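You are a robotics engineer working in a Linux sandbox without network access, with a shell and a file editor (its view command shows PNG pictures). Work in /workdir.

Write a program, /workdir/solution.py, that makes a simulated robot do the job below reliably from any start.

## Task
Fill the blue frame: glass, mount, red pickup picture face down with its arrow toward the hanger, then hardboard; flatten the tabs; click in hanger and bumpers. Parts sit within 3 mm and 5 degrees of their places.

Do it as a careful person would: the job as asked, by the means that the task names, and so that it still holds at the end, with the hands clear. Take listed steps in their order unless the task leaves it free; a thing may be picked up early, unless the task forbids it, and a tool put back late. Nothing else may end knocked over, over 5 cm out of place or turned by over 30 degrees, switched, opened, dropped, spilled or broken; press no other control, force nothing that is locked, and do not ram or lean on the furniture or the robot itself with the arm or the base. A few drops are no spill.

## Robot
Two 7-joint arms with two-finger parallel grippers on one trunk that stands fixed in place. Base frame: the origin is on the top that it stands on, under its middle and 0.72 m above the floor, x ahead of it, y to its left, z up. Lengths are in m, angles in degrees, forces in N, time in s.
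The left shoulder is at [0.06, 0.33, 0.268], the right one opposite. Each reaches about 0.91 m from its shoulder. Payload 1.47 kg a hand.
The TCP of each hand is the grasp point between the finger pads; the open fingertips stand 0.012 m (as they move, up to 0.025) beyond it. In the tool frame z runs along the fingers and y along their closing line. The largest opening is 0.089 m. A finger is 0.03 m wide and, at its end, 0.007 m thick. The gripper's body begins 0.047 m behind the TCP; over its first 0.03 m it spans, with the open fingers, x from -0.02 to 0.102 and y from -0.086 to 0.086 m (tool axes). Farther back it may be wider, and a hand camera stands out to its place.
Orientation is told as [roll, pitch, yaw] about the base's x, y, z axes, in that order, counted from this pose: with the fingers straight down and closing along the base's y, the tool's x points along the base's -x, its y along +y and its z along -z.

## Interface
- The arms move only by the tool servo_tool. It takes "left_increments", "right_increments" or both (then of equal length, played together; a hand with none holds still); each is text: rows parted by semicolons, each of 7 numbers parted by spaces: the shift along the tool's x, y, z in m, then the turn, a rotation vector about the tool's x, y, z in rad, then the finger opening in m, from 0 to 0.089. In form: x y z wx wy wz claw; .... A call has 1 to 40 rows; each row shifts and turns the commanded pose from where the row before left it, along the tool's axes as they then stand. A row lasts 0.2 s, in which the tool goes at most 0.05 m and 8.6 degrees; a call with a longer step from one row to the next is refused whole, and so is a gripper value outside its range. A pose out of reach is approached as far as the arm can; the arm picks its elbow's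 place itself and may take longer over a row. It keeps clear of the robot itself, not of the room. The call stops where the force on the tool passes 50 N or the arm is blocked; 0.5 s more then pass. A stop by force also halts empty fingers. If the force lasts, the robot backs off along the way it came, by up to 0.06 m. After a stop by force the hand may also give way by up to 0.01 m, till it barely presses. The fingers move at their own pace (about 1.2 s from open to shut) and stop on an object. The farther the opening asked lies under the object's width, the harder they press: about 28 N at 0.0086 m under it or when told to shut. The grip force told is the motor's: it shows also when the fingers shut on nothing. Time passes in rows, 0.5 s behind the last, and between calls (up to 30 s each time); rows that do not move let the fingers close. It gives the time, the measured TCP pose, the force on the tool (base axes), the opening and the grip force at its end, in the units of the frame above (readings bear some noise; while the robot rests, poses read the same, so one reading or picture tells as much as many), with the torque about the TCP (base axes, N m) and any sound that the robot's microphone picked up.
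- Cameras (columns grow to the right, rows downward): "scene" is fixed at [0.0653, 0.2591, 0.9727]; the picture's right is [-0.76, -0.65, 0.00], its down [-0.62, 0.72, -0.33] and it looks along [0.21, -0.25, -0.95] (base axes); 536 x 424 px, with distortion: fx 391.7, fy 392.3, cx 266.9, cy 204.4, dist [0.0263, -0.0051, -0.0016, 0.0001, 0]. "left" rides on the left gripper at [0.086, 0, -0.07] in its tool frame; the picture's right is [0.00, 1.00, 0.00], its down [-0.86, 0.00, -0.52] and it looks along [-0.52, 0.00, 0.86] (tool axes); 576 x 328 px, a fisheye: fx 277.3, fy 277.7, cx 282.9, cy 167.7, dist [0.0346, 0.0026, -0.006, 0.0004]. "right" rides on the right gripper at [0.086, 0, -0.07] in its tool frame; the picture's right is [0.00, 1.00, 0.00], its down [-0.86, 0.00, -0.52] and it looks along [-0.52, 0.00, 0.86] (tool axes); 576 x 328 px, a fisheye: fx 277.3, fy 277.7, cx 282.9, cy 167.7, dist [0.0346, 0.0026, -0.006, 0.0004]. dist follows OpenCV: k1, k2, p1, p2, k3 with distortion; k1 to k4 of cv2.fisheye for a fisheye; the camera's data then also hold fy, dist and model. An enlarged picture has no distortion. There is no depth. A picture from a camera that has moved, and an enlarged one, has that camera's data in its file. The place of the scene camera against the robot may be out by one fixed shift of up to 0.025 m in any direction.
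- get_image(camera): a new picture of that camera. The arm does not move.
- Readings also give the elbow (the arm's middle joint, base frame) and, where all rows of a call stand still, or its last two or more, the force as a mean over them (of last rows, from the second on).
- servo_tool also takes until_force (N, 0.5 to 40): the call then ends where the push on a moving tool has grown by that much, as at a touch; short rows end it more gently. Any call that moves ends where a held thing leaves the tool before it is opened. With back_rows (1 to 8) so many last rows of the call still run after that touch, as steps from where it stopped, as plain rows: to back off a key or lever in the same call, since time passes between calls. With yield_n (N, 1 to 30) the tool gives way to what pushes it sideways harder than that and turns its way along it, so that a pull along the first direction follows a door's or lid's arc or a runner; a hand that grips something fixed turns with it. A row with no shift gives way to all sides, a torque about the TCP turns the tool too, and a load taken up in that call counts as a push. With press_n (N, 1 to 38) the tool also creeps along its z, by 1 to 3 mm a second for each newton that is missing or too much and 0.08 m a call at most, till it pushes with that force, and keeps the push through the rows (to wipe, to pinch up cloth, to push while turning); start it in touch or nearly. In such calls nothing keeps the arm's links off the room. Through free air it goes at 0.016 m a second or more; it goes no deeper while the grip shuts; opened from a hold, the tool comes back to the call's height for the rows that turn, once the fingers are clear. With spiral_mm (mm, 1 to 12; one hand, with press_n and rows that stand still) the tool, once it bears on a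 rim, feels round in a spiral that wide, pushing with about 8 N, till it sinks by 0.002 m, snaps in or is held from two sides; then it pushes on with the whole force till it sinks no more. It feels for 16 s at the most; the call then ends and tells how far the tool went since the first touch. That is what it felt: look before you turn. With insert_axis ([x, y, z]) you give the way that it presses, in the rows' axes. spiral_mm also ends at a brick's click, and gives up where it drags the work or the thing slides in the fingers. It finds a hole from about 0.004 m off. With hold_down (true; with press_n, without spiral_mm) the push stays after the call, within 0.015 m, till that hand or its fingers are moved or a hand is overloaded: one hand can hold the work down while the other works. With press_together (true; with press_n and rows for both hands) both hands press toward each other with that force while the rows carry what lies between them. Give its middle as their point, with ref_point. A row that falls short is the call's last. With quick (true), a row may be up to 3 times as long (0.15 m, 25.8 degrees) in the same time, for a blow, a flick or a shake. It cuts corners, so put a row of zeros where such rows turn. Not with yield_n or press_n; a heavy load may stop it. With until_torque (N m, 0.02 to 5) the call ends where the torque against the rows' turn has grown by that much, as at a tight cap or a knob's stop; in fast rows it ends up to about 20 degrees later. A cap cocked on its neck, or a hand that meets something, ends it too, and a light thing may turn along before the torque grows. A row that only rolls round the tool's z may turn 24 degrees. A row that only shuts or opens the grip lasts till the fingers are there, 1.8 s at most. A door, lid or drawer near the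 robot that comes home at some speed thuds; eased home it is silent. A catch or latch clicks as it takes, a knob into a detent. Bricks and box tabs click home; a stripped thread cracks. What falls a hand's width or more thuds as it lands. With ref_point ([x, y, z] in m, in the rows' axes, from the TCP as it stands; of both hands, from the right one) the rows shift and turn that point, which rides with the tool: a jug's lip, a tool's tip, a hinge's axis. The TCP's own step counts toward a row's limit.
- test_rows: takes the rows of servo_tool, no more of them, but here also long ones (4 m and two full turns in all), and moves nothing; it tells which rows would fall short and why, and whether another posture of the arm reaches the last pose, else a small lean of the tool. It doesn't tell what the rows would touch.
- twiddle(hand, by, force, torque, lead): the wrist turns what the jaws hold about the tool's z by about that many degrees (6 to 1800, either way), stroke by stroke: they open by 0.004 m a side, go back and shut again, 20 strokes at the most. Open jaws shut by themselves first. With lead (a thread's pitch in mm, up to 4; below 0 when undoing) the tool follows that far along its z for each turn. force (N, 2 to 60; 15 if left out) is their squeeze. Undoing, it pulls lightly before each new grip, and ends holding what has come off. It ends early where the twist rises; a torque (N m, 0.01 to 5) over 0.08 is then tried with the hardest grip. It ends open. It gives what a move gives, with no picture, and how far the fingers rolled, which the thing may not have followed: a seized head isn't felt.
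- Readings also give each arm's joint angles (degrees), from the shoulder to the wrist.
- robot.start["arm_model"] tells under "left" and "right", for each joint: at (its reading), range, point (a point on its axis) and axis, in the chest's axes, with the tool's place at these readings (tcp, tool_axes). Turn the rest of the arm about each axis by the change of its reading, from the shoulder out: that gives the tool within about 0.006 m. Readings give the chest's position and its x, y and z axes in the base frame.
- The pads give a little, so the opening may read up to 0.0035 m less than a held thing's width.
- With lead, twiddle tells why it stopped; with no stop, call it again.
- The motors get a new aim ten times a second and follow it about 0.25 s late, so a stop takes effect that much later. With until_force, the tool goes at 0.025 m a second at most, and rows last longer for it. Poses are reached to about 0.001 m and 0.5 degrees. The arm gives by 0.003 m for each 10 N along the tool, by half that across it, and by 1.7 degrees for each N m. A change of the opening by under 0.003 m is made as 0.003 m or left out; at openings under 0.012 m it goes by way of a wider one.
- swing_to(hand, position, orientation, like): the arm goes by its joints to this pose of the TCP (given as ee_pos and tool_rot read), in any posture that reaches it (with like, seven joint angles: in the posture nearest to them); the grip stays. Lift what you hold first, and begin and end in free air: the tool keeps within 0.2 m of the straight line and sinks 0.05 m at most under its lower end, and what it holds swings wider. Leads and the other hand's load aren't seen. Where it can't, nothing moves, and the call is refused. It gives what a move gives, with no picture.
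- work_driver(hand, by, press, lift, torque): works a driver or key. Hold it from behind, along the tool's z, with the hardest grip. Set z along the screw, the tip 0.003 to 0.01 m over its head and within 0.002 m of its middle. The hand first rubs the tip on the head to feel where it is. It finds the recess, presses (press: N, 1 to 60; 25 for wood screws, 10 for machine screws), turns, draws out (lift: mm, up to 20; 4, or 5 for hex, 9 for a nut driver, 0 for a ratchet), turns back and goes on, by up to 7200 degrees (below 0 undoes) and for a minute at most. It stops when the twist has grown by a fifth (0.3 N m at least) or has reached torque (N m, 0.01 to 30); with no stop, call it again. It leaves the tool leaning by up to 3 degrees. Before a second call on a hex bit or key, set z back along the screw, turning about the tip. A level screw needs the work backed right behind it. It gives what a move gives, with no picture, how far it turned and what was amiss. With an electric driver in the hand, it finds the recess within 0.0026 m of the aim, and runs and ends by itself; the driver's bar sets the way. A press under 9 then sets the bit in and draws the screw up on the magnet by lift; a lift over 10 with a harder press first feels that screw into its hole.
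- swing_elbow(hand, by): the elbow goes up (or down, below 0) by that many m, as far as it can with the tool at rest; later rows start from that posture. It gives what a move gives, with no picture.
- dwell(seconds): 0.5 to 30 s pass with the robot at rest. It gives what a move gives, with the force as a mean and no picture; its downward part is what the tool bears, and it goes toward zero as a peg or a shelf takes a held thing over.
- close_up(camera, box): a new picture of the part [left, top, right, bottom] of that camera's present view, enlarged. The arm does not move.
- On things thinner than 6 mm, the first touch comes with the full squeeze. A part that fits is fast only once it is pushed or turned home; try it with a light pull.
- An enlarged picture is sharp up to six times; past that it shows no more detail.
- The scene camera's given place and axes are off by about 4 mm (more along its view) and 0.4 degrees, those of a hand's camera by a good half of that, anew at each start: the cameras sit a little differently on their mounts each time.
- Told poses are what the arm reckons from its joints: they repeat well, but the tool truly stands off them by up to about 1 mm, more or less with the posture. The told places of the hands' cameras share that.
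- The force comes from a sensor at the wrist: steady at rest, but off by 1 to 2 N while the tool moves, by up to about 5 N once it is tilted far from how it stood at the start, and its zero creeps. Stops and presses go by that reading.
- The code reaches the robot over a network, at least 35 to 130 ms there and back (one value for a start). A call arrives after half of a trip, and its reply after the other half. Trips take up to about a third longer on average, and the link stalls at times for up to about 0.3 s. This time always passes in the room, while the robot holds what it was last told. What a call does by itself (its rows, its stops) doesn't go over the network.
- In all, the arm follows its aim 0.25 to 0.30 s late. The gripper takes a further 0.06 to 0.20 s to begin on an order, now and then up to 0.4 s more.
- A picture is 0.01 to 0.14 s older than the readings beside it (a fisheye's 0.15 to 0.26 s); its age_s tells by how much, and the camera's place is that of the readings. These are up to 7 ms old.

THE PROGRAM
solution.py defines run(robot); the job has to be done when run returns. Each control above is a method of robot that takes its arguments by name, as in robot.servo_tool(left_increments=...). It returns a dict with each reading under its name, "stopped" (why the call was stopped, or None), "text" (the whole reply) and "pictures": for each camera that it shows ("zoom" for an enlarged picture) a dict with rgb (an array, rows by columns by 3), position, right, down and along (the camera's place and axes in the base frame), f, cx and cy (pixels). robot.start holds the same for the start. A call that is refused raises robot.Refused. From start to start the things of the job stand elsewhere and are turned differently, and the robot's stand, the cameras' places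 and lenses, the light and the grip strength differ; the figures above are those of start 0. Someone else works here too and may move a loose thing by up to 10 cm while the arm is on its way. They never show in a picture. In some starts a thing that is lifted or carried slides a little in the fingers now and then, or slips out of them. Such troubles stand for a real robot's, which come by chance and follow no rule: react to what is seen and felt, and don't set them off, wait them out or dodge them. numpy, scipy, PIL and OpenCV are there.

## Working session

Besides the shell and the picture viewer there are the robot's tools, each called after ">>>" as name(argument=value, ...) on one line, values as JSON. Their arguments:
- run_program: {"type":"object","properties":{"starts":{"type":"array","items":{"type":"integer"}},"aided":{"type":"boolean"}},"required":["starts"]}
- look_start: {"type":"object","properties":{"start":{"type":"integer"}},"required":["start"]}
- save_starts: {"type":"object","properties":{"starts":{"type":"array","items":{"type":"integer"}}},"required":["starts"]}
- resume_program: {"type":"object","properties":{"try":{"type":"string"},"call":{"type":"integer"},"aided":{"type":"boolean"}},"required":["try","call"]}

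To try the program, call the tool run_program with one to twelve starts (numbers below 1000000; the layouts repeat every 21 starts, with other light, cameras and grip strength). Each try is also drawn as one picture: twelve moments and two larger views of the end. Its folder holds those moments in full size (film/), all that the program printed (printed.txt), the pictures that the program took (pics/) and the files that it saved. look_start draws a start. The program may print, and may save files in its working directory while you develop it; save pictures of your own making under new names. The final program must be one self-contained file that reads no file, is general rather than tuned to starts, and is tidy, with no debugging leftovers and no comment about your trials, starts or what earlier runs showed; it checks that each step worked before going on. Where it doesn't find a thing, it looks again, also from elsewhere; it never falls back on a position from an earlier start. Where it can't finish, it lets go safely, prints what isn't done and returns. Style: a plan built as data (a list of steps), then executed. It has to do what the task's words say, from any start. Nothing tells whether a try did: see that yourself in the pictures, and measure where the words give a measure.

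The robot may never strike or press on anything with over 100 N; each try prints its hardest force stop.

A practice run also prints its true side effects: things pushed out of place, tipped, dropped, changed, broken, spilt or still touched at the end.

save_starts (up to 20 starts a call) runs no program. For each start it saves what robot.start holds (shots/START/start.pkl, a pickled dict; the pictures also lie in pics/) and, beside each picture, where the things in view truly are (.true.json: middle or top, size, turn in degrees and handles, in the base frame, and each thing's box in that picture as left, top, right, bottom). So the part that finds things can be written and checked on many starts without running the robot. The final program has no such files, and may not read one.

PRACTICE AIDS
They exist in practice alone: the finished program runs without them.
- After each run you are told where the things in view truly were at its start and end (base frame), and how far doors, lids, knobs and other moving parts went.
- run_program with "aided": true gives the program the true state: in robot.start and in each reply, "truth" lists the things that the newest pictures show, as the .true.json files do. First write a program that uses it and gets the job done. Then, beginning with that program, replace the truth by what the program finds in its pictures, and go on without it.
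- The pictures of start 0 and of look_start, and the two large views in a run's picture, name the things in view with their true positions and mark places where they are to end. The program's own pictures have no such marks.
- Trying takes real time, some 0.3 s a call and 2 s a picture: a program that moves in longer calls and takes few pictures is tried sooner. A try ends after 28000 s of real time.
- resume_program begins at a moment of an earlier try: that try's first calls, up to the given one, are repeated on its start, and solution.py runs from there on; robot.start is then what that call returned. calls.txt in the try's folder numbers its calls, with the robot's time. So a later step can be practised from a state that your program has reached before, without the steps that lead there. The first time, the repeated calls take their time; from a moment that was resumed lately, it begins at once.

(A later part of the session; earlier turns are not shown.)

```bash
cd /workdir && cat w/job.py
```

```text
# --------------------------------------------------------------------------- the job
TIP = np.array([0, 0, fingertip(0)])
TIP_CORNERS = np.array([TIP + [x, y, 0] for x in (-0.009, 0.009) for y in (-0.0065, 0.0065)])
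SHEET_GRIP, SHEET_OPENING = 0.02, 0.028
# Places, along the recess's wall and away from it, at which a sheet's foot is tried; and drags that bed a sheet.
SHEET_SEARCH = np.array([(0, 3.5), (-1.3, 4.5), (1.3, 4.5), (0, 7), (-2.6, 5), (2.6, 5), (-3.9, 5), (3.9, 5), (0, 5)]) / 1000
SHEET_DRAGS = np.array([(0, -5, 0), (0, -5, 0), (3, -3, 0), (-5, -3, 0), (0, 0, 0)]) / 1000
# Views as (yaw, pitch, sidestep), for the left hand; the right one takes them mirrored.
CALIBRATION_VIEWS = [(90, 20, 0.22), (180, 20, -0.22), (270, 20, 0.22), (180, -10, 0.15), (110, 0, -0.22)]
SURVEY_VIEWS = [(90, 10, 0.27), (180, 10, 0.27), (270, 20, 0.27), (135, -5, 0.27), (180, 15, 0.04), (270, 15, 0.04)]
HOLDING_FORCE = 28
# The way of a fingertip's leading corner, as (inward, up) from a tab's hinge, and the hand's (yaw, pitch, roll) for it.
TAB_TRACK = [(-0.016, 0.035), (-0.016, 0.01), (0.003, 0.01), (0.009, 0.008), (0.017, 0.007), (0.017, 0.011), (0.017, -0.006), (0.017, 0.035)]
FOLDS = [(yaw, pitch, roll) for pitch in (0, 15, -15) for roll in (0, 15, -15) for yaw in (0, 180)]


def around(yaw, pitch, widths=(0, 20, -20, 40, -40)):
    """Camera angles, from the wished ones outward."""
    return [(yaw + wider, pitch + steeper) for steeper in (0, 10, -10) for wider in widths]


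def require(condition, complaint):
    if not condition:
        raise Trouble(complaint)


class Bench(Cell):
    """Knows where the frame and the other things are."""

    def __init__(self, robot):
        super().__init__(robot)
        self.frame = None
        self.views = []
        self.racked, self.laid, self.arrow_side = {}, {}, 1
        self.folded, self.seated = set(), {}
        self.spots, self.barren = None, []
        self.things["unexplored"] = (BENCH, np.array([0.3, 0.6, RACK_TOP + 0.006]))

    def set_frame(self, frame):
        self.frame = frame
        self.things["frame"] = (frame @ pose([0, 0, -0.01]), np.r_[FRAME_HALF, 0.01])

    def survey(self, arms):
        """Pictures of the bench from above."""
        views = []
        for arm, (yaw, pitch, aside) in itertools.product(arms, SURVEY_VIEWS):
            arm.other.park()
            with contextlib.suppress(NoWay):
                views.append(arm.look(BENCH[:3, 3] + Y * arm.sign * aside, 0.25, 0.42, around(arm.sign * yaw, pitch)))
        require(views, "the hands get no view of the bench")
        return views

    def find_frame(self):
        for arm in self.arms:
            arm.grip(OPEN)
            arm.park()
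        rough = spot_frame([View(self.robot.get_image(camera="scene")["pictures"]["scene"])])
        if rough is None:
            rough = spot_frame(self.survey(self.arms))
        require(rough is not None, "the blue frame is not in sight")
        self.set_frame(rough)

    def see_frame(self, arm):
        """Looks at the frame, and around if it is not where it was."""
        for yaw in (180, 130, 230):
            view = arm.look(self.frame[:3, 3], 0.17, 0.3, around(yaw, 20))
            frame = fit_frame(view, self.frame)
            if frame is not None:
                self.set_frame(frame)
                return view
            rough = spot_frame([arm.wide()], self.frame, (0.25, 0.25))
            if rough is not None:
                self.set_frame(rough if rough[:3, 1] @ self.frame[:3, 1] > 0 else rough @ pose(rotation=turn(Z, 180)))
        raise Trouble("the frame is not to be seen")

    def calibrate(self, side):
        """Finds how a hand's camera sits, and which side of the frame takes the hanger, from the frame's holes."""
        arm = getattr(self, side)
        arm.other.park()
        self.see_frame(arm)
        frame, views = self.frame, []
        for yaw, pitch, aside in CALIBRATION_VIEWS:
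            view = arm.look(frame[:3, 3], 0.17, 0.3, around(arm.sign * yaw, pitch), arm.sign * aside)
            views.append((view, fit(FRAME, [view], frame, (0.006, 0.006, 0.002, 0, 0, 2))[0]))
        ways = [([(view, find_holes(view, at @ way)) for view, at in views], frame @ way)
                for way in (pose(), pose(rotation=turn(Z, 180)))]
        sightings, frame = max(ways, key=lambda way: sum(len(holes) for _, holes in way[0]))
        sightings = [(view, holes) for view, holes in sightings if len(holes) >= 4]
        require(sum(len(holes) > 4 for _, holes in sightings) >= 4, "too few of the frame's holes show")
        frame, arm.correction, sound = calibrate(sightings, frame)
        log('CAL', side, six(frame), six(arm.correction), sound, [len(h) for _, h in sightings])  #DEV
        require(sound, "the views of the frame do not agree")
        self.set_frame(frame)
        for view, _ in views:
            view.camera = view.told @ arm.correction
        self.views += [view for view, _ in views] + self.survey([arm])

    def find_sheets(self):
        """Finds the sheets in their rack and tells them apart; their y is turned to the picture's front."""
        views = self.views = self.views or self.survey(self.arms)
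        sheets = spot_sheets(views)
        require(sheets is not None, "the sheets are not in sight")
        sheets = [fit(SHEET, views, at, (0.004, 0.002, 0.001, 0, 0, 1.5), at)[0] for at in sheets]
        colours = [edge_colour(views, at) for at in sheets]
        glass = int(np.argmax([green / red for red, green, _ in colours]))
        hardboard, *papers = sorted(set(range(4)) - {glass}, key=lambda k: colours[k].sum())
        middle = (sheets[papers[0]][:3, 3] + sheets[papers[1]][:3, 3]) / 2 - Z * 0.045
        arm, matches = self.nearest_first(middle)[0], []
        arm.other.park()
        for way in (pose(), pose(rotation=turn(Z, 180))):
            view = arm.look(middle, 0.125, 0.33, around(azimuth((sheets[0] @ way)[:3, 1]), 7))
            matches += [(match, k, side, way) for k in papers for match, side in zip(arrow_match(view, sheets[k]), (1, -1))]
        match, picture, self.arrow_side, way = max(matches, key=lambda m: m[0])
        log('SHEETS', np.round(colours), [round(float(m[0]), 2) for m in matches], [six(s) for s in sheets])  #DEV
        require(match > 0.5, "the arrow on the picture does not show")
        numbers = {"glass": glass, "mount": sum(papers) - picture, "picture": picture, "hardboard": hardboard}
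        self.racked = {name: sheets[k] @ way for name, k in numbers.items()}
        for name, at in self.racked.items():
            self.things[name] = (at @ pose([0, 0, -SHEET_WIDTH / 2]), np.array([SHEET_LENGTH, 0.004, SHEET_WIDTH]) / 2)
            self.things["slot for " + name] = (at_height(at, 0), np.array([0.065, 0.022, 0.028]))
        self.things.pop("unexplored", None)


class Sheets(Bench):
    """Lays the sheets into the frame."""

    def bed(self, name):
        """The height of a sheet's bed over the frame's upper side."""
        return sum(itertools.takewhile(lambda t: t != THICKNESS[name], THICKNESS.values())) - RECESS_DEPTH

    def layings(self, name):
        """Ways (side, lean, last lean) to tip a sheet into the frame; side 1 brings its upper edge to the hanger."""
        sides = [self.arrow_side] if name == "picture" else [self.arrow_side, -self.arrow_side]
        return [(side, *leans) for leans in ((30, 30), (25, 20), (20, 10), (15, 0)) for side in sides]

    def laying(self, name, held, way):
        """Tool poses: over the recess, with the sheet standing in it, and then letting it sink on one finger."""
        (side, lean, last_lean), up = way, self.frame[:3, 2]
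        ahead = side * self.frame[:3, 1]
        foot = apply(self.frame, [0, -side * (RECESS_HALF[1] - THICKNESS[name] / 2), self.bed(name)])
        tipping = np.cross(up, ahead)
        standing = placed(turn(tipping, lean) @ basis(ahead, up), [0, 0, -SHEET_WIDTH], foot) @ inverse(held)
        path = [shifted(standing, up * 0.045 + ahead * 0.008), shifted(standing, up * 0.016), standing]
        finger = np.array([0, math.copysign(SHEET_OPENING / 2, standing[:3, 1] @ ahead), fingertip(SHEET_OPENING)])
        beside = tipping * ((standing[:3, 3] - foot) @ tipping)
        last_tilt = 90 - math.degrees(math.asin((0.012 - self.bed(name)) / SHEET_WIDTH))
        for share in np.linspace(0, 1, 14):
            tilt = lean + 8 + share * (last_tilt - lean - 8)
            edge = foot + SHEET_WIDTH * turn(tipping, tilt) @ up + beside
            path.append(placed(turn(tipping, share * (last_lean - lean)) @ standing[:3, :3],
                               finger - Z * (0.017 - 0.011 * share), edge))
        return path + [shifted(path[-1], ahead * 0.012), shifted(path[-1], ahead * 0.012 + up * 0.05)]

    def outward(self, name):
        """The way along a racked sheet that leads toward the frame."""
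        along, place = self.racked[name][:3, 0], self.racked[name][:3, 3]
        return along * np.sign((self.frame[:3, 3] - place) @ along)

    def drawing(self, name, grip):
        """Tool poses that lift a sheet from its slot and draw it out from between the others."""
        return [grip, shifted(grip, Z * 0.05), shifted(grip, Z * 0.05 + self.outward(name) * 0.19)]

    def fetch_sheet(self, name):
        sheet, out = self.racked[name], self.outward(name)
        arm = self.nearest_first(sheet[:3, 3])[0]
        arm.other.park()
        grips = [placed(downward(azimuth(way)), TIP, sheet[:3, 3] - Z * SHEET_GRIP + out * offset)
                 for offset in (0, 0.012, 0.024) for way in (-out, out)]
        free = arm.clear_of(SHEET_OPENING, spare=["frame", name])
        options = (grip for way in self.layings(name) for grip in grips
                   if arm.posture_for(self.laying(name, inverse(grip) @ sheet, way), free) is not None)
        arm.grip(0.022)
        grip = arm.approach(options, lambda at: [shifted(at, Z * 0.05), *self.drawing(name, at)], arm.clear_of(0.022, spare=[name]))
        view = arm.zoom(sheet[:3, 3], 0.1)
        edge, share = fit(SHEET, [view], sheet, (0, 0.002, 0, 0, 0, 0), sheet, [(fingers(0.022), arm.tool)])
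        log('RACKED', name, share, six(inverse(sheet) @ edge))  #DEV
        require(share > 0.25, f"the {name} is not in its slot")
        require(not arm.feel(grip, force=4, step=0.004), f"the fingers met something at the {name}")
        arm.grip(0.0)
        require(abs(arm.width - THICKNESS[name]) < 0.0009, f"the fingers did not close on the {name}")
        arm.holds, arm.held = name, inverse(arm.tool) @ sheet
        self.things.pop(name, None)
        _, lifted, drawn = self.drawing(name, grip)
        arm.move(lifted, step=0.012)
        arm.move(drawn)
        return arm

    def check_sheet(self, arm, side):
        """Measures with the other hand's camera how the sheet lies in the fingers, and where the frame is."""
        sheet = arm.tool @ arm.held
        angles = around(azimuth(side * self.frame[:3, 1]), -5, (0, 15, -15, 30, -30, 45, -45, 60, -60))
        angles += around(azimuth(-side * self.frame[:3, 1]), -35, (0, 20, -20, 40, -40, 60, -60))
        view = arm.other.look(apply(sheet, [0, 0, -0.12]), 0.16, 0.33, angles)
        hand = [(fingers(arm.width), arm.tool)]
        sheet, share = fit(SHEET, [view], sheet, (0.004, 0, 0.004, 0, 3, 0), pose(apply(arm.tool, TIP), sheet[:3, :3]), hand)
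        frame = fit_frame(view, self.frame, hand + [(SHEET, sheet)])
        log('INHAND', arm.holds, round(share, 2), six(inverse(arm.tool @ arm.held) @ sheet), frame is not None and six(inverse(self.frame) @ frame))  #DEV
        require(share > 0.3, f"the {arm.holds} does not show in the fingers")
        arm.held = inverse(arm.tool) @ sheet
        require(frame is not None, "the frame has been moved")
        self.set_frame(frame)

    def tip_in(self, arm):
        """Stands the held sheet against one wall of the recess and lets it sink toward the other."""
        name = arm.holds
        way = arm.approach(self.layings(name), lambda way: self.laying(name, arm.held, way),
                           arm.clear_of(SHEET_OPENING, spare=["frame"], load=False))
        self.check_sheet(arm, way[0])
        over, low, standing, *sinking, aside, away = path = self.laying(name, arm.held, way)
        if not arm.can_follow(arm.joints, path, arm.clear_of(SHEET_OPENING, spare=["frame"], load=False)):
            arm.other.park()
        arm.move(over)
        heights, margin = [], -0.6 * self.bed(name)
        for along, off in SHEET_SEARCH:
            ahead = self.frame[:3, 1] * way[0] * off
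            arm.settle(shifted(low, self.frame[:3, 0] * along + ahead), apply(arm.held, [0, 0, -SHEET_WIDTH]))
            touched = arm.feel(shifted(arm.aim, standing[:3, 3] - low[:3, 3] - Z * 0.005), force=2)
            heights.append(arm.tool[2, 3] - standing[2, 3])
            log('STAND', name, way, touched, heights[-1] * 1000)  #DEV
            if touched and heights[-1] < max(margin, max(heights) - margin):
                break
        else:
            arm.move(over)
            raise Trouble(f"the {name} does not come to stand in the recess")
        arm.move(shifted(arm.aim, -ahead), step=0.001)
        arm.grip(SHEET_OPENING)
        arm.holds, self.laid[name] = None, way[0]
        arm.move(*sinking, step=0.015)
        arm.move(aside, step=0.002)
        arm.move(away)

    def bed_sheet(self, arm, name):
        """Feels whether a sheet's last edge has come down, and drags the sheet off the rim if not."""
        axes = self.frame @ pose(rotation=turn(Z, 90 - 90 * self.laid[name]))

        def plan(angles):
            spots = [placed(axes[:3, :3] @ downward(*angles), TIP, apply(axes, Y * y)) for y in (0.079, 0.051)]
            return [shifted(at, Z * lift) for at in spots for lift in (0.03, -0.012, 0.03)]

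        def height(over, deep):
            arm.move(over, shifted(deep, Z * 0.026))
            arm.feel(deep, force=2.5)
            return apply(inverse(axes), apply(arm.tool, TIP))[2]
        arm.grip(0.0)
        angles = [(yaw, 0, roll) for roll in (0, 15, -15) for yaw in (0, 180)]
        over_rim, rim, _, over, deep, _ = plan(arm.approach(angles, plan, arm.clear_of(0.0, spare=["frame"])))
        level = height(over_rim, rim) + self.bed(name) + THICKNESS[name]
        arm.move(over_rim)
        for drag in SHEET_DRAGS:
            rise = height(over, deep) - level
            log('RISE', name, round(rise * 1000, 1))  #DEV
            if rise < 0.0015:
                break
            arm.press(5, axes[:3, :3] @ drag)
            arm.back_off(Z * 0.015)
        arm.move(over)
        require(-0.0025 < rise < 0.0015, f"the {name} does not lie flat in the recess")

    def lay_sheet(self, name):
        if name not in self.laid:
            self.tip_in(next((arm for arm in self.arms if arm.holds == name), None) or self.fetch_sheet(name))
        self.with_either_arm(self.frame[:3, 3], lambda arm: self.bed_sheet(arm, name))

    def check_arrow(self):
        view = self.with_either_arm(self.frame[:3, 3], self.see_frame)
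        right, wrong = arrow_match(view, self.frame @ pose([0, SHEET_WIDTH / 2, self.bed("picture")], basis(-Z, Y)))
        log('ARROW', right, wrong)  #DEV
        require(right > max(wrong, 0.4), "the picture shows no arrow toward the hanger")

    def return_sheet(self, arm):
        """Stands the held sheet back in its slot."""
        name = arm.holds
        arm.other.park()
        *_, over, home = arm.approach([self.drawing(name, self.racked[name] @ inverse(arm.held))[::-1]], lambda path: path,
                                      arm.clear_of(0.022, spare=[name], load=False))
        arm.move(over, step=0.02)
        arm.feel(home)
        arm.grip(0.022)
        arm.holds = None
        arm.move(over)


class Tabs(Sheets):
    """Folds the tabs down with one hand while the other holds the frame."""

    def folding(self, number, way):
        """Tool poses that take a fingertip's corner round a tab's hinge and then down on the tab."""
        tab = self.frame @ TABS[number]
        rotation = tab[:3, :3] @ downward(*way)
        corner = max(TIP_CORNERS * [way[1] != 0, 1, 1], key=lambda corner: rotation @ corner @ (2 * tab[:3, 1] - tab[:3, 2]))
        return [placed(rotation, corner, apply(tab, [0, y, z])) for y, z in TAB_TRACK]

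    def holding(self, way):
        """Tool poses that put the shut fingers on the hardboard, leaning outward."""
        bearing, lean, yaw = way
        spot = apply(self.frame, np.clip(0.06 * heading(bearing) @ self.frame[:3, :3], [-0.055, -0.03, 0], [0.055, 0.03, 0]))
        at = placed(turn(heading(bearing + 90), lean) @ downward(bearing + yaw), TIP, spot)
        return [shifted(at, Z * lift) for lift in (0.05, 0.012, -0.008)]

    def hold_frame(self, holder, numbers):
        """Presses on the hardboard so that the other hand has room at these tabs."""
        def leaves_room(way):
            joints = holder.posture_for(self.holding(way)[::-1], holder.clear_of(0.0, spare=["frame"]))
            if joints is None:
                return False
            clear = holder.other.clear_of(0.0, spare=["frame"], other=(joints, 0.0), margin=0.008)
            return all(any(holder.other.posture_for(self.folding(number, fold), clear) is not None for fold in FOLDS)
                       for number in numbers)
        ways = [(holder.sign * 90 + swing, lean, yaw) for lean in (20, 30) for swing in (0, 25, -25, 50, -50) for yaw in (90, -90)]
        holder.grip(0.0)
        _, low, deep = self.holding(holder.approach(filter(leaves_room, ways), self.holding, holder.clear_of(0.0, spare=["frame"])))
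        holder.move(low)
        require(holder.feel(deep), "the hardboard is not under the fingers")
        holder.press(HOLDING_FORCE, hold_down=True)

    def fold_tab(self, arm, number):
        way = arm.approach(FOLDS, lambda way: self.folding(number, way), arm.clear_of(0.0, spare=["frame"]))
        _, start, *track, flat, away = self.folding(number, way)
        arm.move(start, step=0.012)
        arm.play(arm.steps(track, 0.003))
        for force in (20, 38):
            require(arm.feel(flat), "a tab is not under the fingers")
            arm.bear_down(force)
            arm.back_off(track[-1][:3, 3] - arm.aim[:3, 3])
            arm.feel(flat, force=2.5)
            height = apply(inverse(self.frame @ TABS[number]) @ arm.tool, TIP_CORNERS)[:, 2].min()
            log('TAB', number, way, force, round(height * 1000, 1), arm.other.force)  #DEV
            arm.move(track[-1])
            if height < 0.002:
                self.folded.add(number)
                break
        arm.move(away)

    def check_tabs(self):
        """Keeps as folded only those tabs that show on the hardboard."""
        arm = self.right
        arm.other.park()
        arm.grip(OPEN)
        view = self.see_frame(arm)
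        log('TABS', [round(float(tab_contrast(view, self.frame @ tab)), 2) for tab in TABS])  #DEV
        self.folded = {number for number in self.folded if tab_contrast(view, self.frame @ TABS[number]) > 0.4}

    def flatten_tabs(self):
        order = sorted(range(len(TABS)), key=lambda number: (self.frame @ TABS[number])[1, 3])
        for arm, numbers in ((self.left, order[3:]), (self.right, order[:3])):
            self.check_tabs()
            numbers = [number for number in numbers if number not in self.folded]
            if numbers:
                arm.park()
                arm.grip(0.0)
                self.hold_frame(arm.other, numbers)
                for number in numbers:
                    self.fold_tab(arm, number)
                arm.other.back_off(Z * 0.06)
        self.check_tabs()
        self.robot.say('tab', 'frame')  #DEV
        require(len(self.folded) == len(TABS), "not all tabs lie flat")
```

```bash
cd /workdir && cat w/parts.py w/final.py w/dev.py w/main_dev.py w/main_final.py w/build.py w/ed.py w/sm.py w/pk.py
```

```text
# Where fingers close on a part: the hand's yaws, the point between the fingertips, the part's width there,
# and whether its head stays free for the other hand. They are listed by the part's kind and roll.
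Pinch = collections.namedtuple("Pinch", "yaws point width head_free", defaults=[False])
ANY_YAW = range(0, 360, 15)
PINCHES = {("bumper", 0): [Pinch(ANY_YAW, (0, 0, 0.0015), 0.014)],
           ("bumper", TIPPED): [Pinch((90, -90), (0, 0.002, -0.0054), 0.014), Pinch((90, -90), (0, -0.0035, 0.0017), 0.014)],
           ("bumper", 90): [Pinch((-90,), (0, -0.004, -0.0165), 0.0046, True), Pinch((90, -90), (0, -0.004, 0.0045), 0.014),
                            Pinch((0, 180), (0, -0.004, 0.0015), 0.015)],
           ("bumper", 180): [Pinch(ANY_YAW, (0, 0, 0.001), 0.0046, True)],
           ("hanger", 0): [Pinch((0, 180), (0, 0, 0.0015), 0.012), Pinch((90, -90), (0, 0, 0.0015), 0.044)],
           ("hanger", 90): [Pinch((-90,), (0, -0.003, 0.0045), 0.044, True), Pinch((90,), (0, -0.003, 0.0045), 0.044),
                            *(Pinch((0, 180), (x, -0.003, 0.0015), 0.015) for x in (0.016, -0.016))],
           ("hanger", 180): [Pinch((90, -90), (0, 0, 0.006), 0.044, True), Pinch((0, 180), (0, 0, 0.006), 0.012)]}
# The hand's pitch, and where along the fingers' width the part then sits.
LEANS = [(0, 0), (0, 0.009), (0, -0.009)] + [(-side * pitch, side * offset / 1000) for pitch, offset in (
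    (15, 10), (15, 4), (22, 10), (22, 4), (30, 10), (35, 10), (30, 4), (35, 4), (22, -3), (22, -7), (30, -3)) for side in (1, -1)]
HOVER = 0.045
BEARINGS = np.array([heading(yaw) for yaw in range(0, 360, 5)])
MEETINGS = [(0.33, 0, 0.13), (0.38, 0, 0.2), (0.42, 0, 0.28)]
# Each seat's kind of part, its place in the frame, the number of its holes and a way along the wood.
SEATS = {"hanger": ("hanger", HOLES[4:].mean(0), (4, 5), X),
         **{f"bumper {k + 1}": ("bumper", HOLES[k], (k,), -X * np.sign(HOLES[k, 0])) for k in range(4)}}
# Offsets at which the pegs are tried, along and across the camera's line of sight.
PEG_SEARCH = np.array([(0, 0, 0), (-1.7, 0, 0), (1.7, 0, 0), (0, 1.5, 0), (0, -1.5, 0), (-3.4, 0, 0), (3.4, 0, 0)]) / 1000


def grips(pinch, roll, leans=LEANS):
    """Tool poses, in a part's frame, at which the fingers close on it."""
    rest = turn(X, -roll)
    for pitch, offset in leans if pinch.point[2] > 0 else leans[:1]:
        corner = (math.copysign(0.015, pitch) + offset) * math.sin(math.radians(pitch))
        # Where the fingers' low corner cannot stay clear of the pegs anyway, it goes down to the bench.
        lift = max(0, corner - (0.007 if roll == 0 and corner > 0.0045 else 0.002))
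        for yaw in pinch.yaws if lift < 0.004 else ():
            yield placed(rest @ downward(yaw, pitch), [offset, 0, fingertip(pinch.width)], pinch.point + rest[:, 2] * lift)


def sweep(balls, height):
    """How far the balls stand out toward each bearing, below a height."""
    low = balls[balls[:, 2] - balls[:, 3] < height]
    return np.max(low[:, :3] @ BEARINGS.T + low[:, 3:], axis=0, initial=-1.0)


def promising(options, part, opening, touches):
    """The grips that may miss what the fingers have met, the likeliest first.

    Each touch is the height at which it came, and balls that cover the fingers where they were to go."""
    if not touches:
        return options
    height = max(touch[0] for touch in touches)
    met = np.min([sweep(balls, height) for _, balls in touches], 0)
    chances = np.array([np.clip(met - sweep(moved_balls(part @ grip, finger_balls(opening)), height), 0, 0.006).sum() for grip in options])
    return [options[k] for k in np.argsort(-(chances // 0.02), kind="stable") if chances[k] > 0.005]


def opening_for(width):
    return width + (0.014 if width > 0.01 else 0.0075)


def drawn_back(tool, distance):
    return tool @ pose(-Z * distance)


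def reaching(tool):
    return [drawn_back(tool, HOVER), tool]


def by_the_head(arm):
    """Tells whether a hand holds its part so that the pegs stand clear ahead of the fingers."""
    corners = apply(inverse(arm.held), [[x, 0, fingertip(arm.width)] for x in (-0.015, 0.015)])
    return arm.held[2, 2] < -0.7 and arm.width < 0.02 and corners[:, 2].min() > -0.002


class Parts(Tabs):
    """Clicks the hanger and the bumpers into the frame."""

    def list_parts(self):
        """Notes where the loose parts may lie."""
        views, self.views = self.views or self.survey(self.arms), []
        fixtures = [box for name, box in self.things.items() if name.startswith("slot")] + ROBOT_BODY
        taken = [(self.frame @ pose(SEATS[name][1]), np.array([0.022 * (name == "hanger"), 0, 0])) for name in self.seated]
        self.things = {name: box for name, box in self.things.items() if not name.startswith("loose")}
        self.spots = {}
        for kind in PARTS:
            def likelihood(spot):
                ball, on_frame = np.array([[*spot[0], 0.012]]), np.all(np.abs(apply(inverse(self.frame), spot[0])[:2]) < FRAME_HALF)
                possible = box_gap(ball, fixtures + taken) > 0 and ball_gap(ball, self.bases) > -0.008 and on_frame == (spot[0][2] > 0.01)
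                return possible * spot[1] * 0.5 ** sum(np.linalg.norm(spot[0] - place) < 0.02 for place in self.barren)
            spots = sorted(spot_parts(kind, views) + spot_parts(kind, views, self.frame, (0.14, 0.14)), key=likelihood, reverse=True)
            missing = sum(seat[0] == kind for name, seat in SEATS.items() if name not in self.seated)
            self.spots[kind] = [place for place, _ in filter(likelihood, spots[:missing])]
            log('SPOTS', kind, [(np.round(s[0] * 1000).astype(int).tolist(), round(float(likelihood(s)), 2)) for s in spots[:missing + 2]])  #DEV
            for k, place in enumerate(self.spots[kind]):
                self.things[f"loose {kind} {k}"] = (pose(place), np.array([0.005, 0.005, 0.015]))

    def examine(self, kind, spot):
        """Looks at a spot from three sides; gives the roll and pose of the part there, or None."""
        def from_sides(arm):
            arm.grip(OPEN)
            views, first = [], azimuth(spot - arm.shoulder) + 180
            for pitch in (0, -15, 0):
                def novelty(yaw):
                    return min([110] + [abs(wrap(yaw - azimuth(view.camera[:3, 2]))) for view in views]) - 0.1 * abs(wrap(yaw - first))
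                angles = [(yaw, other) for pitches in ((pitch, pitch + 15, pitch - 15), (-30, 30, -40))
                          for yaw in sorted(ANY_YAW, key=novelty, reverse=True) for other in pitches]
                views.append(arm.look(spot + Z * 0.008, 0.04, 0.19, angles))
            return views
        return find_part(kind, self.with_either_arm(spot, from_sides), spot)

    def take(self, arm, kind, roll, part, width, options, touches, blockers=()):
        """Closes a hand on a part that lies on the bench or in the other hand."""
        opening = opening_for(width)
        own = [name for name, (at, _) in self.things.items() if name.startswith("loose") and np.hypot(*(at - part)[:2, 3]) < 0.018]
        spare = own + ["frame"] * bool(part[2, 3] > FRAME_HEIGHT)
        leeway = (0.003, 0.003, 0, 0, 0, 0 if kind == "bumper" and roll % 180 == 0 else 3)
        arm.grip(opening)
        for _ in range(16):
            grip = arm.approach(promising(options, part, opening, touches), lambda grip: reaching(part @ grip),
                                arm.clear_of(opening, spare, margin=0.002, low=CLUTTER / 2))
            view, hands = arm.zoom(part[:3, 3], 0.04), [*blockers, (fingers(opening), arm.tool)]
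            before = part  #DEV
            part = fit(PARTS[kind], [view], part, leeway, rest_axes(part, roll), hands)[0]
            log('HOVER', arm.side, kind, round(1000 * evidence(PARTS[kind], [view], part, hands)), six(inverse(before) @ part))  #DEV
            require(evidence(PARTS[kind], [view], part, hands) > 0.5 * LEAST_EVIDENCE[kind], f"the {kind} is no longer there")
            arm.feel(part @ grip, step=0.003)
            log('DOWN', six(inverse(part @ grip) @ arm.tool))  #DEV
            if (inverse(arm.tool) @ part @ grip)[2, 3] < 0.0032:
                break
            touches.append((moved_balls(arm.tool, finger_balls(opening))[:, 2].min() - 0.002, moved_balls(part @ grip, finger_balls(opening))))
            arm.move(drawn_back(part @ grip, HOVER))
        else:
            raise NoWay(f"something is in the fingers' way at the {kind}")
        arm.grip(0.0)
        log('WIDTH', arm.width * 1000)  #DEV
        if not 0.7 * width < arm.width < width + 0.002:
            arm.grip(opening)
            raise Trouble(f"the fingers did not close on the {kind}")
        arm.holds, arm.held = kind, inverse(arm.tool) @ part
        arm.held[1, 3] = inverse(grip)[1, 3]
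        for name in own:
            del self.things[name]
        return arm

    def check_part(self, arm):
        """Measures how the part sits in the fingers; gives the camera's line of sight to it."""
        part = arm.tool @ arm.held
        view, hand = arm.zoom(part[:3, 3], 0.03), [(fingers(arm.width), arm.tool)]
        axes = pose(apply(part, [0, 0, 0.004]), arm.tool[:3, :3])
        seen, share = fit(PARTS[arm.holds], [view], part, (0.003, 0, 0, 0, 1.5 * (arm.holds == "hanger"), 0), axes, hand)
        log('HELD', arm.holds, round(share, 2), round(1000 * evidence(PARTS[arm.holds], [view], seen, hand)), six(inverse(axes) @ seen @ inverse(part) @ axes))  #DEV
        require(share > 0.3, f"the {arm.holds} does not show in the fingers")
        arm.held = inverse(arm.tool) @ seen
        return unit(seen[:3, 3] - view.eye)

    def pick_part(self, kind):
        """Lifts a loose part; gives the arm and its pinch."""
        if self.spots is None or not self.spots[kind]:
            self.list_parts()
        spots, self.spots = self.spots, None
        require(spots[kind], f"no {kind} is in sight")
        spot = spots[kind].pop(0)
        found = self.examine(kind, spot)
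        if found is None:
            self.barren.append(spot)
            raise Trouble(f"no {kind} is where one seemed to be")
        (roll, part), touches = found, []
        for pinch in PINCHES[kind, roll]:
            with contextlib.suppress(NoWay):
                arm = self.with_either_arm(spot, lambda arm: self.take(arm, kind, roll, part, pinch.width, list(grips(pinch, roll)), touches))
                arm.move(drawn_back(arm.aim, HOVER), step=0.012)
                self.spots = spots
                return arm, pinch
        raise Trouble(f"the {kind} is out of the fingers' reach")

    def set_down(self, arm):
        """Lays the held part on the hardboard, where either hand can take it from any side."""
        kind, opening = arm.holds, opening_for(arm.width)
        roll = min((0, 90, 180, 270), key=lambda roll: rest_axes(arm.held, roll)[2, 2])

        def plan(yaw):
            return [placed(turn(Z, yaw) @ turn(X, roll), [0, 0, 0.0015], self.frame[:3, 3] + Z * lift) @ inverse(arm.held)
                    for lift in (0.05, 0.02, -0.002)]
        arm.other.park()
        over, low, deep = plan(arm.approach(ANY_YAW, plan, arm.clear_of(opening, spare=["frame"], load=False, low=CLUTTER / 2)))
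        arm.move(low)
        arm.feel(deep, force=2)
        arm.grip(opening)
        arm.holds = None
        arm.move(over, step=0.012)
        if self.spots is not None:
            self.spots[kind].insert(0, self.frame[:3, 3])

    def meeting(self, giver):
        """The giver's pose from which the other hand gets its part by the head, and that hand's grips; or None."""
        taker, pinch = giver.other, PINCHES[giver.holds, 0][0]
        for place, lean in itertools.product(MEETINGS, (45, 60, 30, 88, 75)):
            tool = placed(downward(-90 * giver.sign, -lean), giver.held[:3, 3], place)
            part = tool @ giver.held
            joints = giver.posture_for([tool, drawn_back(tool, 0.06)], giver.clear_of(giver.width))
            if part[2, 2] > -0.1 and joints is not None:
                clear = taker.clear_of(opening_for(pinch.width), other=(joints, giver.width), margin=0.008)
                options = [grip for grip in grips(pinch, 0, LEANS[:1])
                           if taker.posture_for(reaching(part @ grip), clear) is not None]
                if options:
                    return tool, options
        return None

    def hand_over(self, giver):
        """Passes a part to the other hand, which takes it by the head; tells whether there was a way."""
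        taker, kind = giver.other, giver.holds
        taker.park()
        meeting = self.meeting(giver)
        if meeting is None:
            return False
        giver.approach(meeting[:1], lambda at: [at, drawn_back(at, 0.06)], giver.clear_of(giver.width))
        self.check_part(giver)
        self.take(taker, kind, 0, giver.tool @ giver.held, PINCHES[kind, 0][0].width, meeting[1], [], [(fingers(giver.width), giver.tool)])
        giver.grip(giver.width + 0.014)
        giver.holds = None
        giver.move(drawn_back(giver.aim, 0.06), step=0.015)
        giver.park()
        return True

    def fetch_part(self, kind):
        """Gets a part into a hand, held by its head with the pegs ahead; gives that arm."""
        for _ in range(3):
            arm, pinch = self.pick_part(kind)
            if by_the_head(arm):
                return arm
            if pinch.head_free and self.hand_over(arm):
                return arm.other
            self.set_down(arm)
        raise Trouble(f"the {kind} cannot be taken by its head")

    def seat(self, name, yaw):
        return self.frame @ pose(SEATS[name][1], turn(Z, yaw))

    def inserting(self, arm, name, yaw):
        """Tool poses: to see the hole from, over the wood beside it, over the hole, home, and drawn back."""
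        home = self.seat(name, yaw) @ inverse(arm.held)
        over = shifted(home, Z * (PEG + 0.004))
        peek = shifted(home, Z * 0.03 - 0.012 * heading(azimuth(home[:3, 0])))
        return [peek, shifted(over, self.frame[:3, :3] @ SEATS[name][3] * 0.008), over, home, drawn_back(home, 0.04)]

    def find_seat(self, arm, name):
        """Shifts the frame's pose so that the seat's nearest hole lies where the hand's camera sees it."""
        eye = apply(inverse(self.frame) @ arm.tool, CAMERA_MOUNT[:3, 3])
        number = min(SEATS[name][2], key=lambda number: np.linalg.norm(HOLES[number] - eye))
        hole = apply(self.frame, HOLES[number])
        view = arm.zoom(hole, 0.03)
        pixel = find_hole(view, self.frame, number)
        require(pixel is not None, f"the hole for the {name} does not show")
        log('HOLE', (view.on_plane(pixel, hole) - hole) * 1000)  #DEV
        self.set_frame(shifted(self.frame, view.on_plane(pixel, hole) - hole))

    def insert(self, arm, name):
        """Lets the held part's pegs down into their holes, and leaves it there."""
        kind, opening, clicks = arm.holds, opening_for(arm.width), self.clicks
        yaws = sorted(PINCHES[kind, 0][0].yaws, key=lambda yaw: gap(arm.aim, self.inserting(arm, name, yaw)[0])[1])
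< truncated lines 262-268 >
...0.012), force=2), f"the {kind} does not come down on the frame")
        level = arm.tool[2, 3]
        error = level - (over[2, 3] - 0.004)
        arm.held = inverse(arm.tool) @ shifted(arm.tool @ arm.held, -error * sight / sight[2])
        arm.move(shifted(arm.aim, Z * 0.004))
        _, _, over, home, away = self.inserting(arm, name, yaw)
        log('LEVEL', round(error * 1000, 1))  #DEV
        for slip in PEG_SEARCH:
            arm.settle(shifted(over, turn(Z, azimuth(sight)) @ slip), apply(arm.held, [0, 0, -PEG]))
            miss = (apply(arm.tool @ arm.held, [0, 0, -PEG]) - self.seat(name, yaw)[:3, 3]) @ turn(Z, azimuth(sight)) * 1000  #DEV
            arm.feel(at_height(arm.aim, home[2, 3]))
            first = level - arm.tool[2, 3]  #DEV
            if level - arm.tool[2, 3] < 0.004:
                arm.press(10)
            entered = level - arm.tool[2, 3] > 0.0035
            log('PEG', miss[:2], round(first * 1000, 1), round((level - arm.tool[2, 3]) * 1000, 1), 'sight', round(math.degrees(math.acos(-sight[2]))))  #DEV
            if entered:
                break
            arm.back_off(Z * 0.009)
        else:
            raise Trouble(f"the {kind} does not go into its seat")
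        arm.grip(opening)
        arm.holds, self.seated[name] = None, clicks
        arm.back_off(away[:3, 3] - home[:3, 3])

    def press_home(self, arm, name):
        """Presses on a part that stands in its seat till it clicks."""
        def plan(yaw):
            return [placed(downward(yaw), TIP, apply(self.seat(name, 0), Z * (PART_TOP + lift))) for lift in (0.025, 0.008, -0.004)]
        kind, clicks = SEATS[name][0], self.seated[name]
        yaws = sorted(azimuth(self.frame[:3, 0]) + np.array(PINCHES[kind, 0][0].yaws), key=lambda yaw: gap(arm.aim, plan(yaw)[0])[1])
        arm.grip(0.0)
        over, low, deep = plan(arm.approach(yaws, plan, arm.clear_of(0.0, spare=["frame"])))
        arm.move(low)
        if not arm.feel(deep):
            self.spots = None
            del self.seated[name]
            raise Trouble(f"the {name} is not in its seat")
        log('TOP', round((arm.tool[2, 3] - deep[2, 3] - 0.004) * 1000, 1))  #DEV
        for force in (25, 35, 43):
            arm.bear_down(force)
            log('PRESS', force, arm.force, self.clicks - clicks)  #DEV
            if self.clicks > clicks:
                break
        arm.back_off(over[:3, 3] - arm.aim[:3, 3])
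        require(self.clicks > clicks, f"the {name} does not click")

    def click_in(self, name):
        kind = SEATS[name][0]
        if name in self.seated:
            self.with_either_arm(self.seat(name, 0)[:3, 3], lambda arm: self.press_home(arm, name))
        else:
            arm = next((arm for arm in self.arms if arm.holds == kind), None) or self.fetch_part(kind)
            self.insert(arm, name)
            self.press_home(arm, name)


class Job(Parts):
    """Works through a plan, and gets over troubles where it can."""

    def draw_back(self):
        """Notes what the hands still hold, and takes them out of any contact."""
        for arm in self.arms:
            if arm.holds and arm.width < 0.0006:
                log('LOST', arm.holds)  #DEV
                arm.holds, self.spots = None, None
            if gap(arm.aim, arm.rest)[0] > 0.01:
                arm.back_off(-0.04 * arm.aim[:3, 2])

    def recover(self, regrip):
        """Gets ready for another go: finds the frame anew, and puts down a part that is badly held."""
        self.draw_back()
        if self.frame is not None:
            self.with_either_arm(self.frame[:3, 3], self.see_frame)
        for arm in self.arms:
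            if arm.holds in PARTS and (regrip or not by_the_head(arm)):
                self.set_down(arm)

    def clear_hands(self):
        for arm in self.arms:
            arm.park()
            arm.grip(OPEN)

    def let_go(self):
        """Puts down what the hands hold and takes them away, as far as that can be done."""
        faults = Trouble, self.robot.Refused
        with contextlib.suppress(*faults):
            self.draw_back()
        for arm in self.arms:
            with contextlib.suppress(*faults):
                if arm.holds:
                    self.set_down(arm) if arm.holds in PARTS else self.return_sheet(arm)
            with contextlib.suppress(*faults):
                if arm.holds:
                    arm.feel(at_height(arm.aim, 0.02), step=0.005)
                    arm.grip(opening_for(arm.width))
                    arm.holds = None
                    arm.back_off(Z * 0.05)
        with contextlib.suppress(*faults):
            self.clear_hands()

    def attempt(self, step, *things):
        """Carries out one step; gives what was wrong in the end, or None."""
        complaint = None
        for count in range(ATTEMPTS):
            try:
                if complaint:
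                    self.recover(regrip=count > 1)
                step(self, *things)
                return None
            except (Trouble, self.robot.Refused) as trouble:
                complaint = str(trouble)
                log('TROUBLE', complaint, 'call', self.robot.n, [f.name for f in traceback.extract_tb(trouble.__traceback__)][1:])  #DEV
        return complaint


ATTEMPTS = 6
PLAN = [("find the frame", Job.find_frame),
        ("measure the right camera", Job.calibrate, "right"),
        ("measure the left camera", Job.calibrate, "left"),
        ("find the sheets", Job.find_sheets),
        ("find the hanger and the bumpers", Job.list_parts),
        ("lay in the glass", Job.lay_sheet, "glass"),
        ("lay in the mount", Job.lay_sheet, "mount"),
        ("lay in the picture", Job.lay_sheet, "picture"),
        ("see that the arrow points to the hanger", Job.check_arrow),
        ("lay in the hardboard", Job.lay_sheet, "hardboard"),
        ("flatten the tabs", Job.flatten_tabs),
        *((f"click in the {name}", Job.click_in, name) for name in SEATS),
        ("take the hands away", Job.clear_hands)]


ARM_MODEL = {'left': {'at': [61.67, -30.41, -24.45, 125.7, -12.21, 82.55, -138.11], 'range': [[-175.0, 175.0], [-116.0, 118.0], [-175.0, 175.0], [-3.0, 181.0], [-175.0, 175.0], [-95.0, 178.0], [-175.0, 175.0]], 'point': [[0.06, 0.33, 0.0], [0.06, 0.33, 0.0], [-0.0104, 0.4605, 0.2527], [0.0283, 0.4346, 0.2769], [0.2995, 0.2136, 0.3078], [0.2995, 0.2136, 0.3078], [0.3562, 0.1629, 0.2109]], 'axis': [[0.0, 0.0, -1.0], [0.8802, 0.4745, 0.0], [0.2402, -0.4455, -0.8625], [0.6319, 0.7462, -0.2095], [-0.7386, 0.6617, 0.1291], [0.6673, 0.7448, 0.0002], [-0.0005, 0.0002, 1.0]], 'slides': [False, False, False, False, False, False, False], 'tcp': [0.3562, 0.1628, 0.0611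], 'tool_axes': [[-1.0, -0.0005, -0.0005], [-0.0005, 1.0, -0.0002], [0.0005, -0.0002, -1.0]]}, 'right': {'at': [63.31, -22.95, -24.49, 122.5, -9.52, 78.78, -137.59], 'range': [[-175.0, 175.0], [-116.0, 118.0], [-175.0, 175.0], [-3.0, 181.0], [-175.0, 175.0], [-95.0, 178.0], [-175.0, 175.0]], 'point': [[0.06, -0.33, 0.0], [0.06, -0.33, 0.0], [0.0087, -0.4321, 0.2698], [0.0479, -0.4025, 0.2885], [0.3154, -0.1753, 0.2965], [0.3154, -0.1753, 0.2965], [0.3715, -0.1241, 0.1994]], 'axis': [[0.0, 0.0, 1.0], [-0.8935, 0.4491, 0.0], [-0.1751, -0.3484, 0.9208], [-0.6417, 0.7497, 0.1616], [0.7238, 0.6617, -0.1954], [-0.6748, 0.738, -0.0006], [-0.0002, -0.001, -1.0]], 'slides': [False, False, False, False, False, False, False], 'tcp': [0.3715, -0.1242, 0.0496], 'tool_axes': [[-1.0, -0.0005, 0.0002], [-0.0005, 1.0, -0.001], [-0.0002, -0.001, -1.0]]}}
import pickle,os,traceback,functools
np.set_printoptions(precision=2, suppress=True, linewidth=200)
LOG=open('log.txt','w',buffering=1)
def log(*a): print(*a,file=LOG)
def six(T): return np.r_[T[:3,3]*1000,np.degrees(rotvec(T[:3,:3]))]
class Spy:
    def __init__(s, robot, verbose=True):
        s.r=robot; s.start=dict(robot.start); s.Refused=robot.Refused; s.n=0; s.last=robot.start; s.truth=robot.start.get('truth'); s.verbose=verbose; s.tag=''
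        s.start.setdefault('arm_model',ARM_MODEL)
        if 'left' not in (s.start.get('pictures') or {}) or 'right' not in s.start['pictures']:
            s.start['pictures']={h:robot.get_image(camera=h)['pictures'][h] for h in('left','right')}; s.n=2
        pickle.dump(s.start,open('start.pkl','wb'))
    def __getattr__(s,name):
        f=getattr(s.r,name)
        def call(**kw):
            try: r=f(**kw)
            except s.Refused as e:
                log('REFUSED',name,{k:v for k,v in kw.items() if 'incre' not in k},str(e)[:300]); raise
            s.n+=1
            if 'truth' in r: s.truth=r['truth']
            if 'left_ee_pos' in r:
                s.last=r
                if s.verbose:
                  for h in ('left','right'):
                    if h+'_increments' in kw or kw.get('hand')==h or (name=='dwell'):
                        extra={k:v for k,v in kw.items() if 'incre' not in k and k not in('hand','position','orientation','like')}
                        odd={k:v for k,v in r.items() if k not in('stopped','text','t','truth','pictures','stops so far') and not k.startswith(('left','right','chest','stopped in'))}
                        st=r['stopped'] or ''
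                        if 'as much as was asked' in st: st='TOUCH'
                        log('#%d %.0f %s %s'%(s.n,r['t'],name[:2],h[0]),np.array(r[h+'_ee_pos'])*1000,np.round(r[h+'_tool_rot']).astype(int),'F',np.array(r[h+'_contact_force']),'w',round(r[h+'_grip_width']*1000,1),'q',np.round(r[h+'_joint angles']).astype(int),extra or '',st,odd or '')
            if name=='test_rows' and 'fall short' in r['text']: log('#%d'%s.n,'TEST',r['text'][r['text'].find('('):][:150])
            if name in('get_image','close_up'):
                p=list(r['pictures'].values())[0]
                pickle.dump(dict(pic=p,tag=s.tag,camera=kw['camera'],read={k:v for k,v in s.last.items() if k not in('pictures','truth')},truth=r.get('truth')),open('p%03d.pkl'%s.n,'wb'))
                if s.verbose: log('#%d'%s.n,'pic',kw['camera'],kw.get('box',''),s.tag)
            return r
        return call
    def true(s,name):
        if not s.truth: return []
        t=s.truth['things'] if isinstance(s.truth,dict) else s.truth
        return [x for x in t if name in x['name']]
    def say(s,*names):
        for n in names:
            for x in s.true(n): log('   TRUE',x['name'],x['centre'],x.get('yaw'),x.get('tilt'),x.get('foot_top_z'),x.get('now',''))


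def dump(job):
    d={k:v for k,v in job.__dict__.items() if k not in('robot','readings','left','right','arms','lenses','bases','views')}
    d['_arms']=[{k:getattr(a,k) for k in('correction','holds','held','opening')} for a in job.arms]
    return d
def run(robot):
    robot=Spy(robot); job=Job(robot); first=0
    if RESUME:
        import base64
        first,d=pickle.loads(base64.b64decode(RESUME))
        for a,s in zip(job.arms,d.pop('_arms')): a.__dict__.update(s)
        job.__dict__.update(d)
    for k,(name,*step) in enumerate(PLAN):
        if k<first: continue
        log('STEP',k,name,'call',robot.n,'t',robot.last['t']); robot.tag=name
        pickle.dump((k,dump(job)),open('state%02d.pkl'%k,'wb'))
        try: bad=job.attempt(*step)
        except Exception as e:
            log(traceback.format_exc()); bad=repr(e)
        if bad: print('FAILED',name,bad); job.let_go(); break
    log('END calls',robot.n)


def run(robot):
    job = Job(robot)
    for number, (name, *step) in enumerate(PLAN):
        complaint = job.attempt(*step)
        if complaint:
            job.let_go()
            print(f"Stopped, as {complaint}. Not done: {'; '.join(left[0] for left in PLAN[number:])}.")
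            return
    print("The frame is filled, and its tabs, hanger and bumpers are in place.")
# build.py [RUN STEP] : development build, optionally resuming at a step of a run
import sys,base64,glob,re,os
src=''.join(open(f'/workdir/w/{f}.py').read() for f in ('core','see','arm','job','parts','final','dev'))
res=None
if len(sys.argv)>2:
    d=sorted(glob.glob(f'/workdir/runs/*{sys.argv[1]}'))[-1]; k=int(sys.argv[2])
    import pickle; st=pickle.load(open(f'{d}/state{k:02d}.pkl','rb')); old=int(os.path.basename(d)[:3])<=34
    res=base64.b64encode(pickle.dumps((st[0]+(old and k>7),st[1]))).decode()
    L=open(d+'/log.txt').read().split('\n'); l=[l for l in L if l.startswith(f'STEP {k} ')][0]
    n=int(re.search(r'call (\d+)',l).group(1))
    end=[l for l in L if l.startswith('END calls')]
    total=len(open(d+'/calls.txt').read().strip().split('\n'))
    off=total-int(end[0].split()[2]) if end else int(os.environ.get('OFF',0))
    print(os.path.basename(d),l.strip(),'=> resume call',n+off)
src+=f'\nRESUME={res!r}\n'+open(os.environ.get('MAIN','/workdir/w/main_dev.py')).read()
open('/workdir/solution.py','w').write(src); compile(src,'s','exec')
def sub(f,a,b,n=1):
    s=open(f'/workdir/w/{f}.py').read(); assert s.count(a)>=1,(f,a); assert n!=1 or s.count(a)==1,(f,a,s.count(a)); open(f'/workdir/w/{f}.py','w').write(s.replace(a,b))
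def swap(f,start,end,new):
    s=open(f'/workdir/w/{f}.py').read(); a=s.index(start); b=s.index(end,a) if end else len(s); open(f'/workdir/w/{f}.py','w').write(s[:a]+new+s[b:])
# sm.py RUNPREFIX : troubles and statistics
import sys,glob,re,collections
for d in sorted(glob.glob(f'/workdir/runs/{sys.argv[1]}*'),key=lambda d:int(d.split('start')[1])):
    L=open(d+'/log.txt').read().split('\n'); step=''; out=[]; pegs=[]; stands=collections.Counter()
    for l in L:
        if l.startswith('STEP'): step=l.split()[1]
        if l.startswith(('TROUBLE','LOST','Traceback','NOTE')): out.append(f'  [{step}] '+l[:170])
        if l.startswith('PEG'): stands['p'+step]+=1
        if l.startswith('STAND'): stands['s'+step]+=1
        if l.startswith('#') and re.search(r"w [\d.]+ q \[[^]]*\] (\{[^}]*\})? *[a-zA-Z]{2}",l) and 'TOUCH' not in l: out.append(f'  [{step}] STOP '+l.split()[0]+' '+re.sub(r'.* q \[[^]]*\]','',l)[:130])
    print(d.split('/')[-1],'reached',step,{k:v for k,v in stands.items() if v>1}); print('\n'.join(dict.fromkeys(out))) if out else 0
# pk.py run cols scale n1 n2 ... -> w/t.png
import sys,pickle,numpy as np,cv2,os,glob
run=sys.argv[1]
run=sorted(glob.glob(f'/workdir/runs/*{run}'))[-1]
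cols=int(sys.argv[2]); S=float(sys.argv[3]); ims=[]
ns=sys.argv[4:]
if not ns: ns=[os.path.basename(f)[1:-4] for f in sorted(glob.glob(run+'/p[0-9]*.pkl'))]
for n in ns:
    im=pickle.load(open(f'{run}/p{int(n):03d}.pkl','rb'))['pic']['rgb'][:,:,::-1]
    im=(255*(im/255.)**float(os.environ.get('G',0.75))).astype(np.uint8)
    im=cv2.resize(im,None,fx=S,fy=S,interpolation=cv2.INTER_AREA)
    cv2.putText(im,str(n),(4,14),0,0.5,(0,255,255),1); ims.append(im)
H=max(i.shape[0] for i in ims); W=max(i.shape[1] for i in ims)
rows=-(-len(ims)//cols); T=np.zeros((rows*H,cols*W,3),np.uint8)
for k,i in enumerate(ims): T[k//cols*H:k//cols*H+i.shape[0],k%cols*W:k%cols*W+i.shape[1]]=i
cv2.imwrite('/workdir/w/t.png',T)
```

```bash
cd /workdir && ls runs/043_start121 | head -80; tail -5 runs/043_start121/log.txt; cat runs/043_start121/printed.txt | tail; tail -3 runs/043_start121/calls.txt; grep -n "^TAB\|TRUE\|^STEP 1[01]" runs/043_start112/log.txt
```

```text
calls.txt
film
film.png
log.txt
p003.pkl
p005.pkl
p007.pkl
p009.pkl
p011.pkl
p013.pkl
p015.pkl
p017.pkl
p019.pkl
p021.pkl
p023.pkl
p025.pkl
p027.pkl
p030.pkl
p032.pkl
p034.pkl
p036.pkl
p038.pkl
p040.pkl
p042.pkl
p044.pkl
p046.pkl
p048.pkl
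p050.pkl
p052.pkl
pics
printed.txt
solution.py
start.pkl
state00.pkl
state01.pkl
state02.pkl
state03.pkl
#49 92 sw l [264.5  39.8 325.5] [   0   15 -180] F [ 0.2  0.2 -0.4] w 88.9 q [ 60 -31   2 132 -13  72  66]   
#50 pic left [131, 0, 432, 301] measure the left camera
#51 94 sw l [270.   34.4 325.6] [  0  15 -90] F [ 0.4 -0.4 -0.1] w 88.9 q [ 56 -12   3 112  -7  92 150]   
#52 pic left [130, 0, 431, 301] measure the left camera
STEP 3 find the sheets call 52 t 94.5
50 91.8 s close_up
51 94.5 s swing_to
52 94.9 s close_up
215:STEP 10 flatten the tabs call 196 t 352.7
219:TABS [0.16, 0.2, 0.01, 0.01, 0.04, 0.05]
237:TAB 3 (0, 0, 0) 20 -0.5 [-1.8 -6.4 29. ]
252:TAB 1 (0, 0, 0) 20 -0.4 [-1.5 -3.5 26.6]
267:TAB 2 (0, 0, 0) 20 -0.4 [-1.8 -3.1 28.6]
275:TABS [0.18, 1.67, 1.99, 2.12, 0.01, 0.04]
294:TAB 5 (0, 0, 0) 20 -0.4 [-5.2  6.  26.8]
308:TAB 4 (0, 0, 0) 20 -0.8 [-3.3  6.1 28.8]
325:TAB 0 (0, 0, 0) 20 -0.4 [-2.9  5.3 30.8]
333:TABS [1.6, 1.64, 1.98, 2.11, 2.1, 1.8]
334:STEP 11 click in the hanger call 314 t 530.0
```

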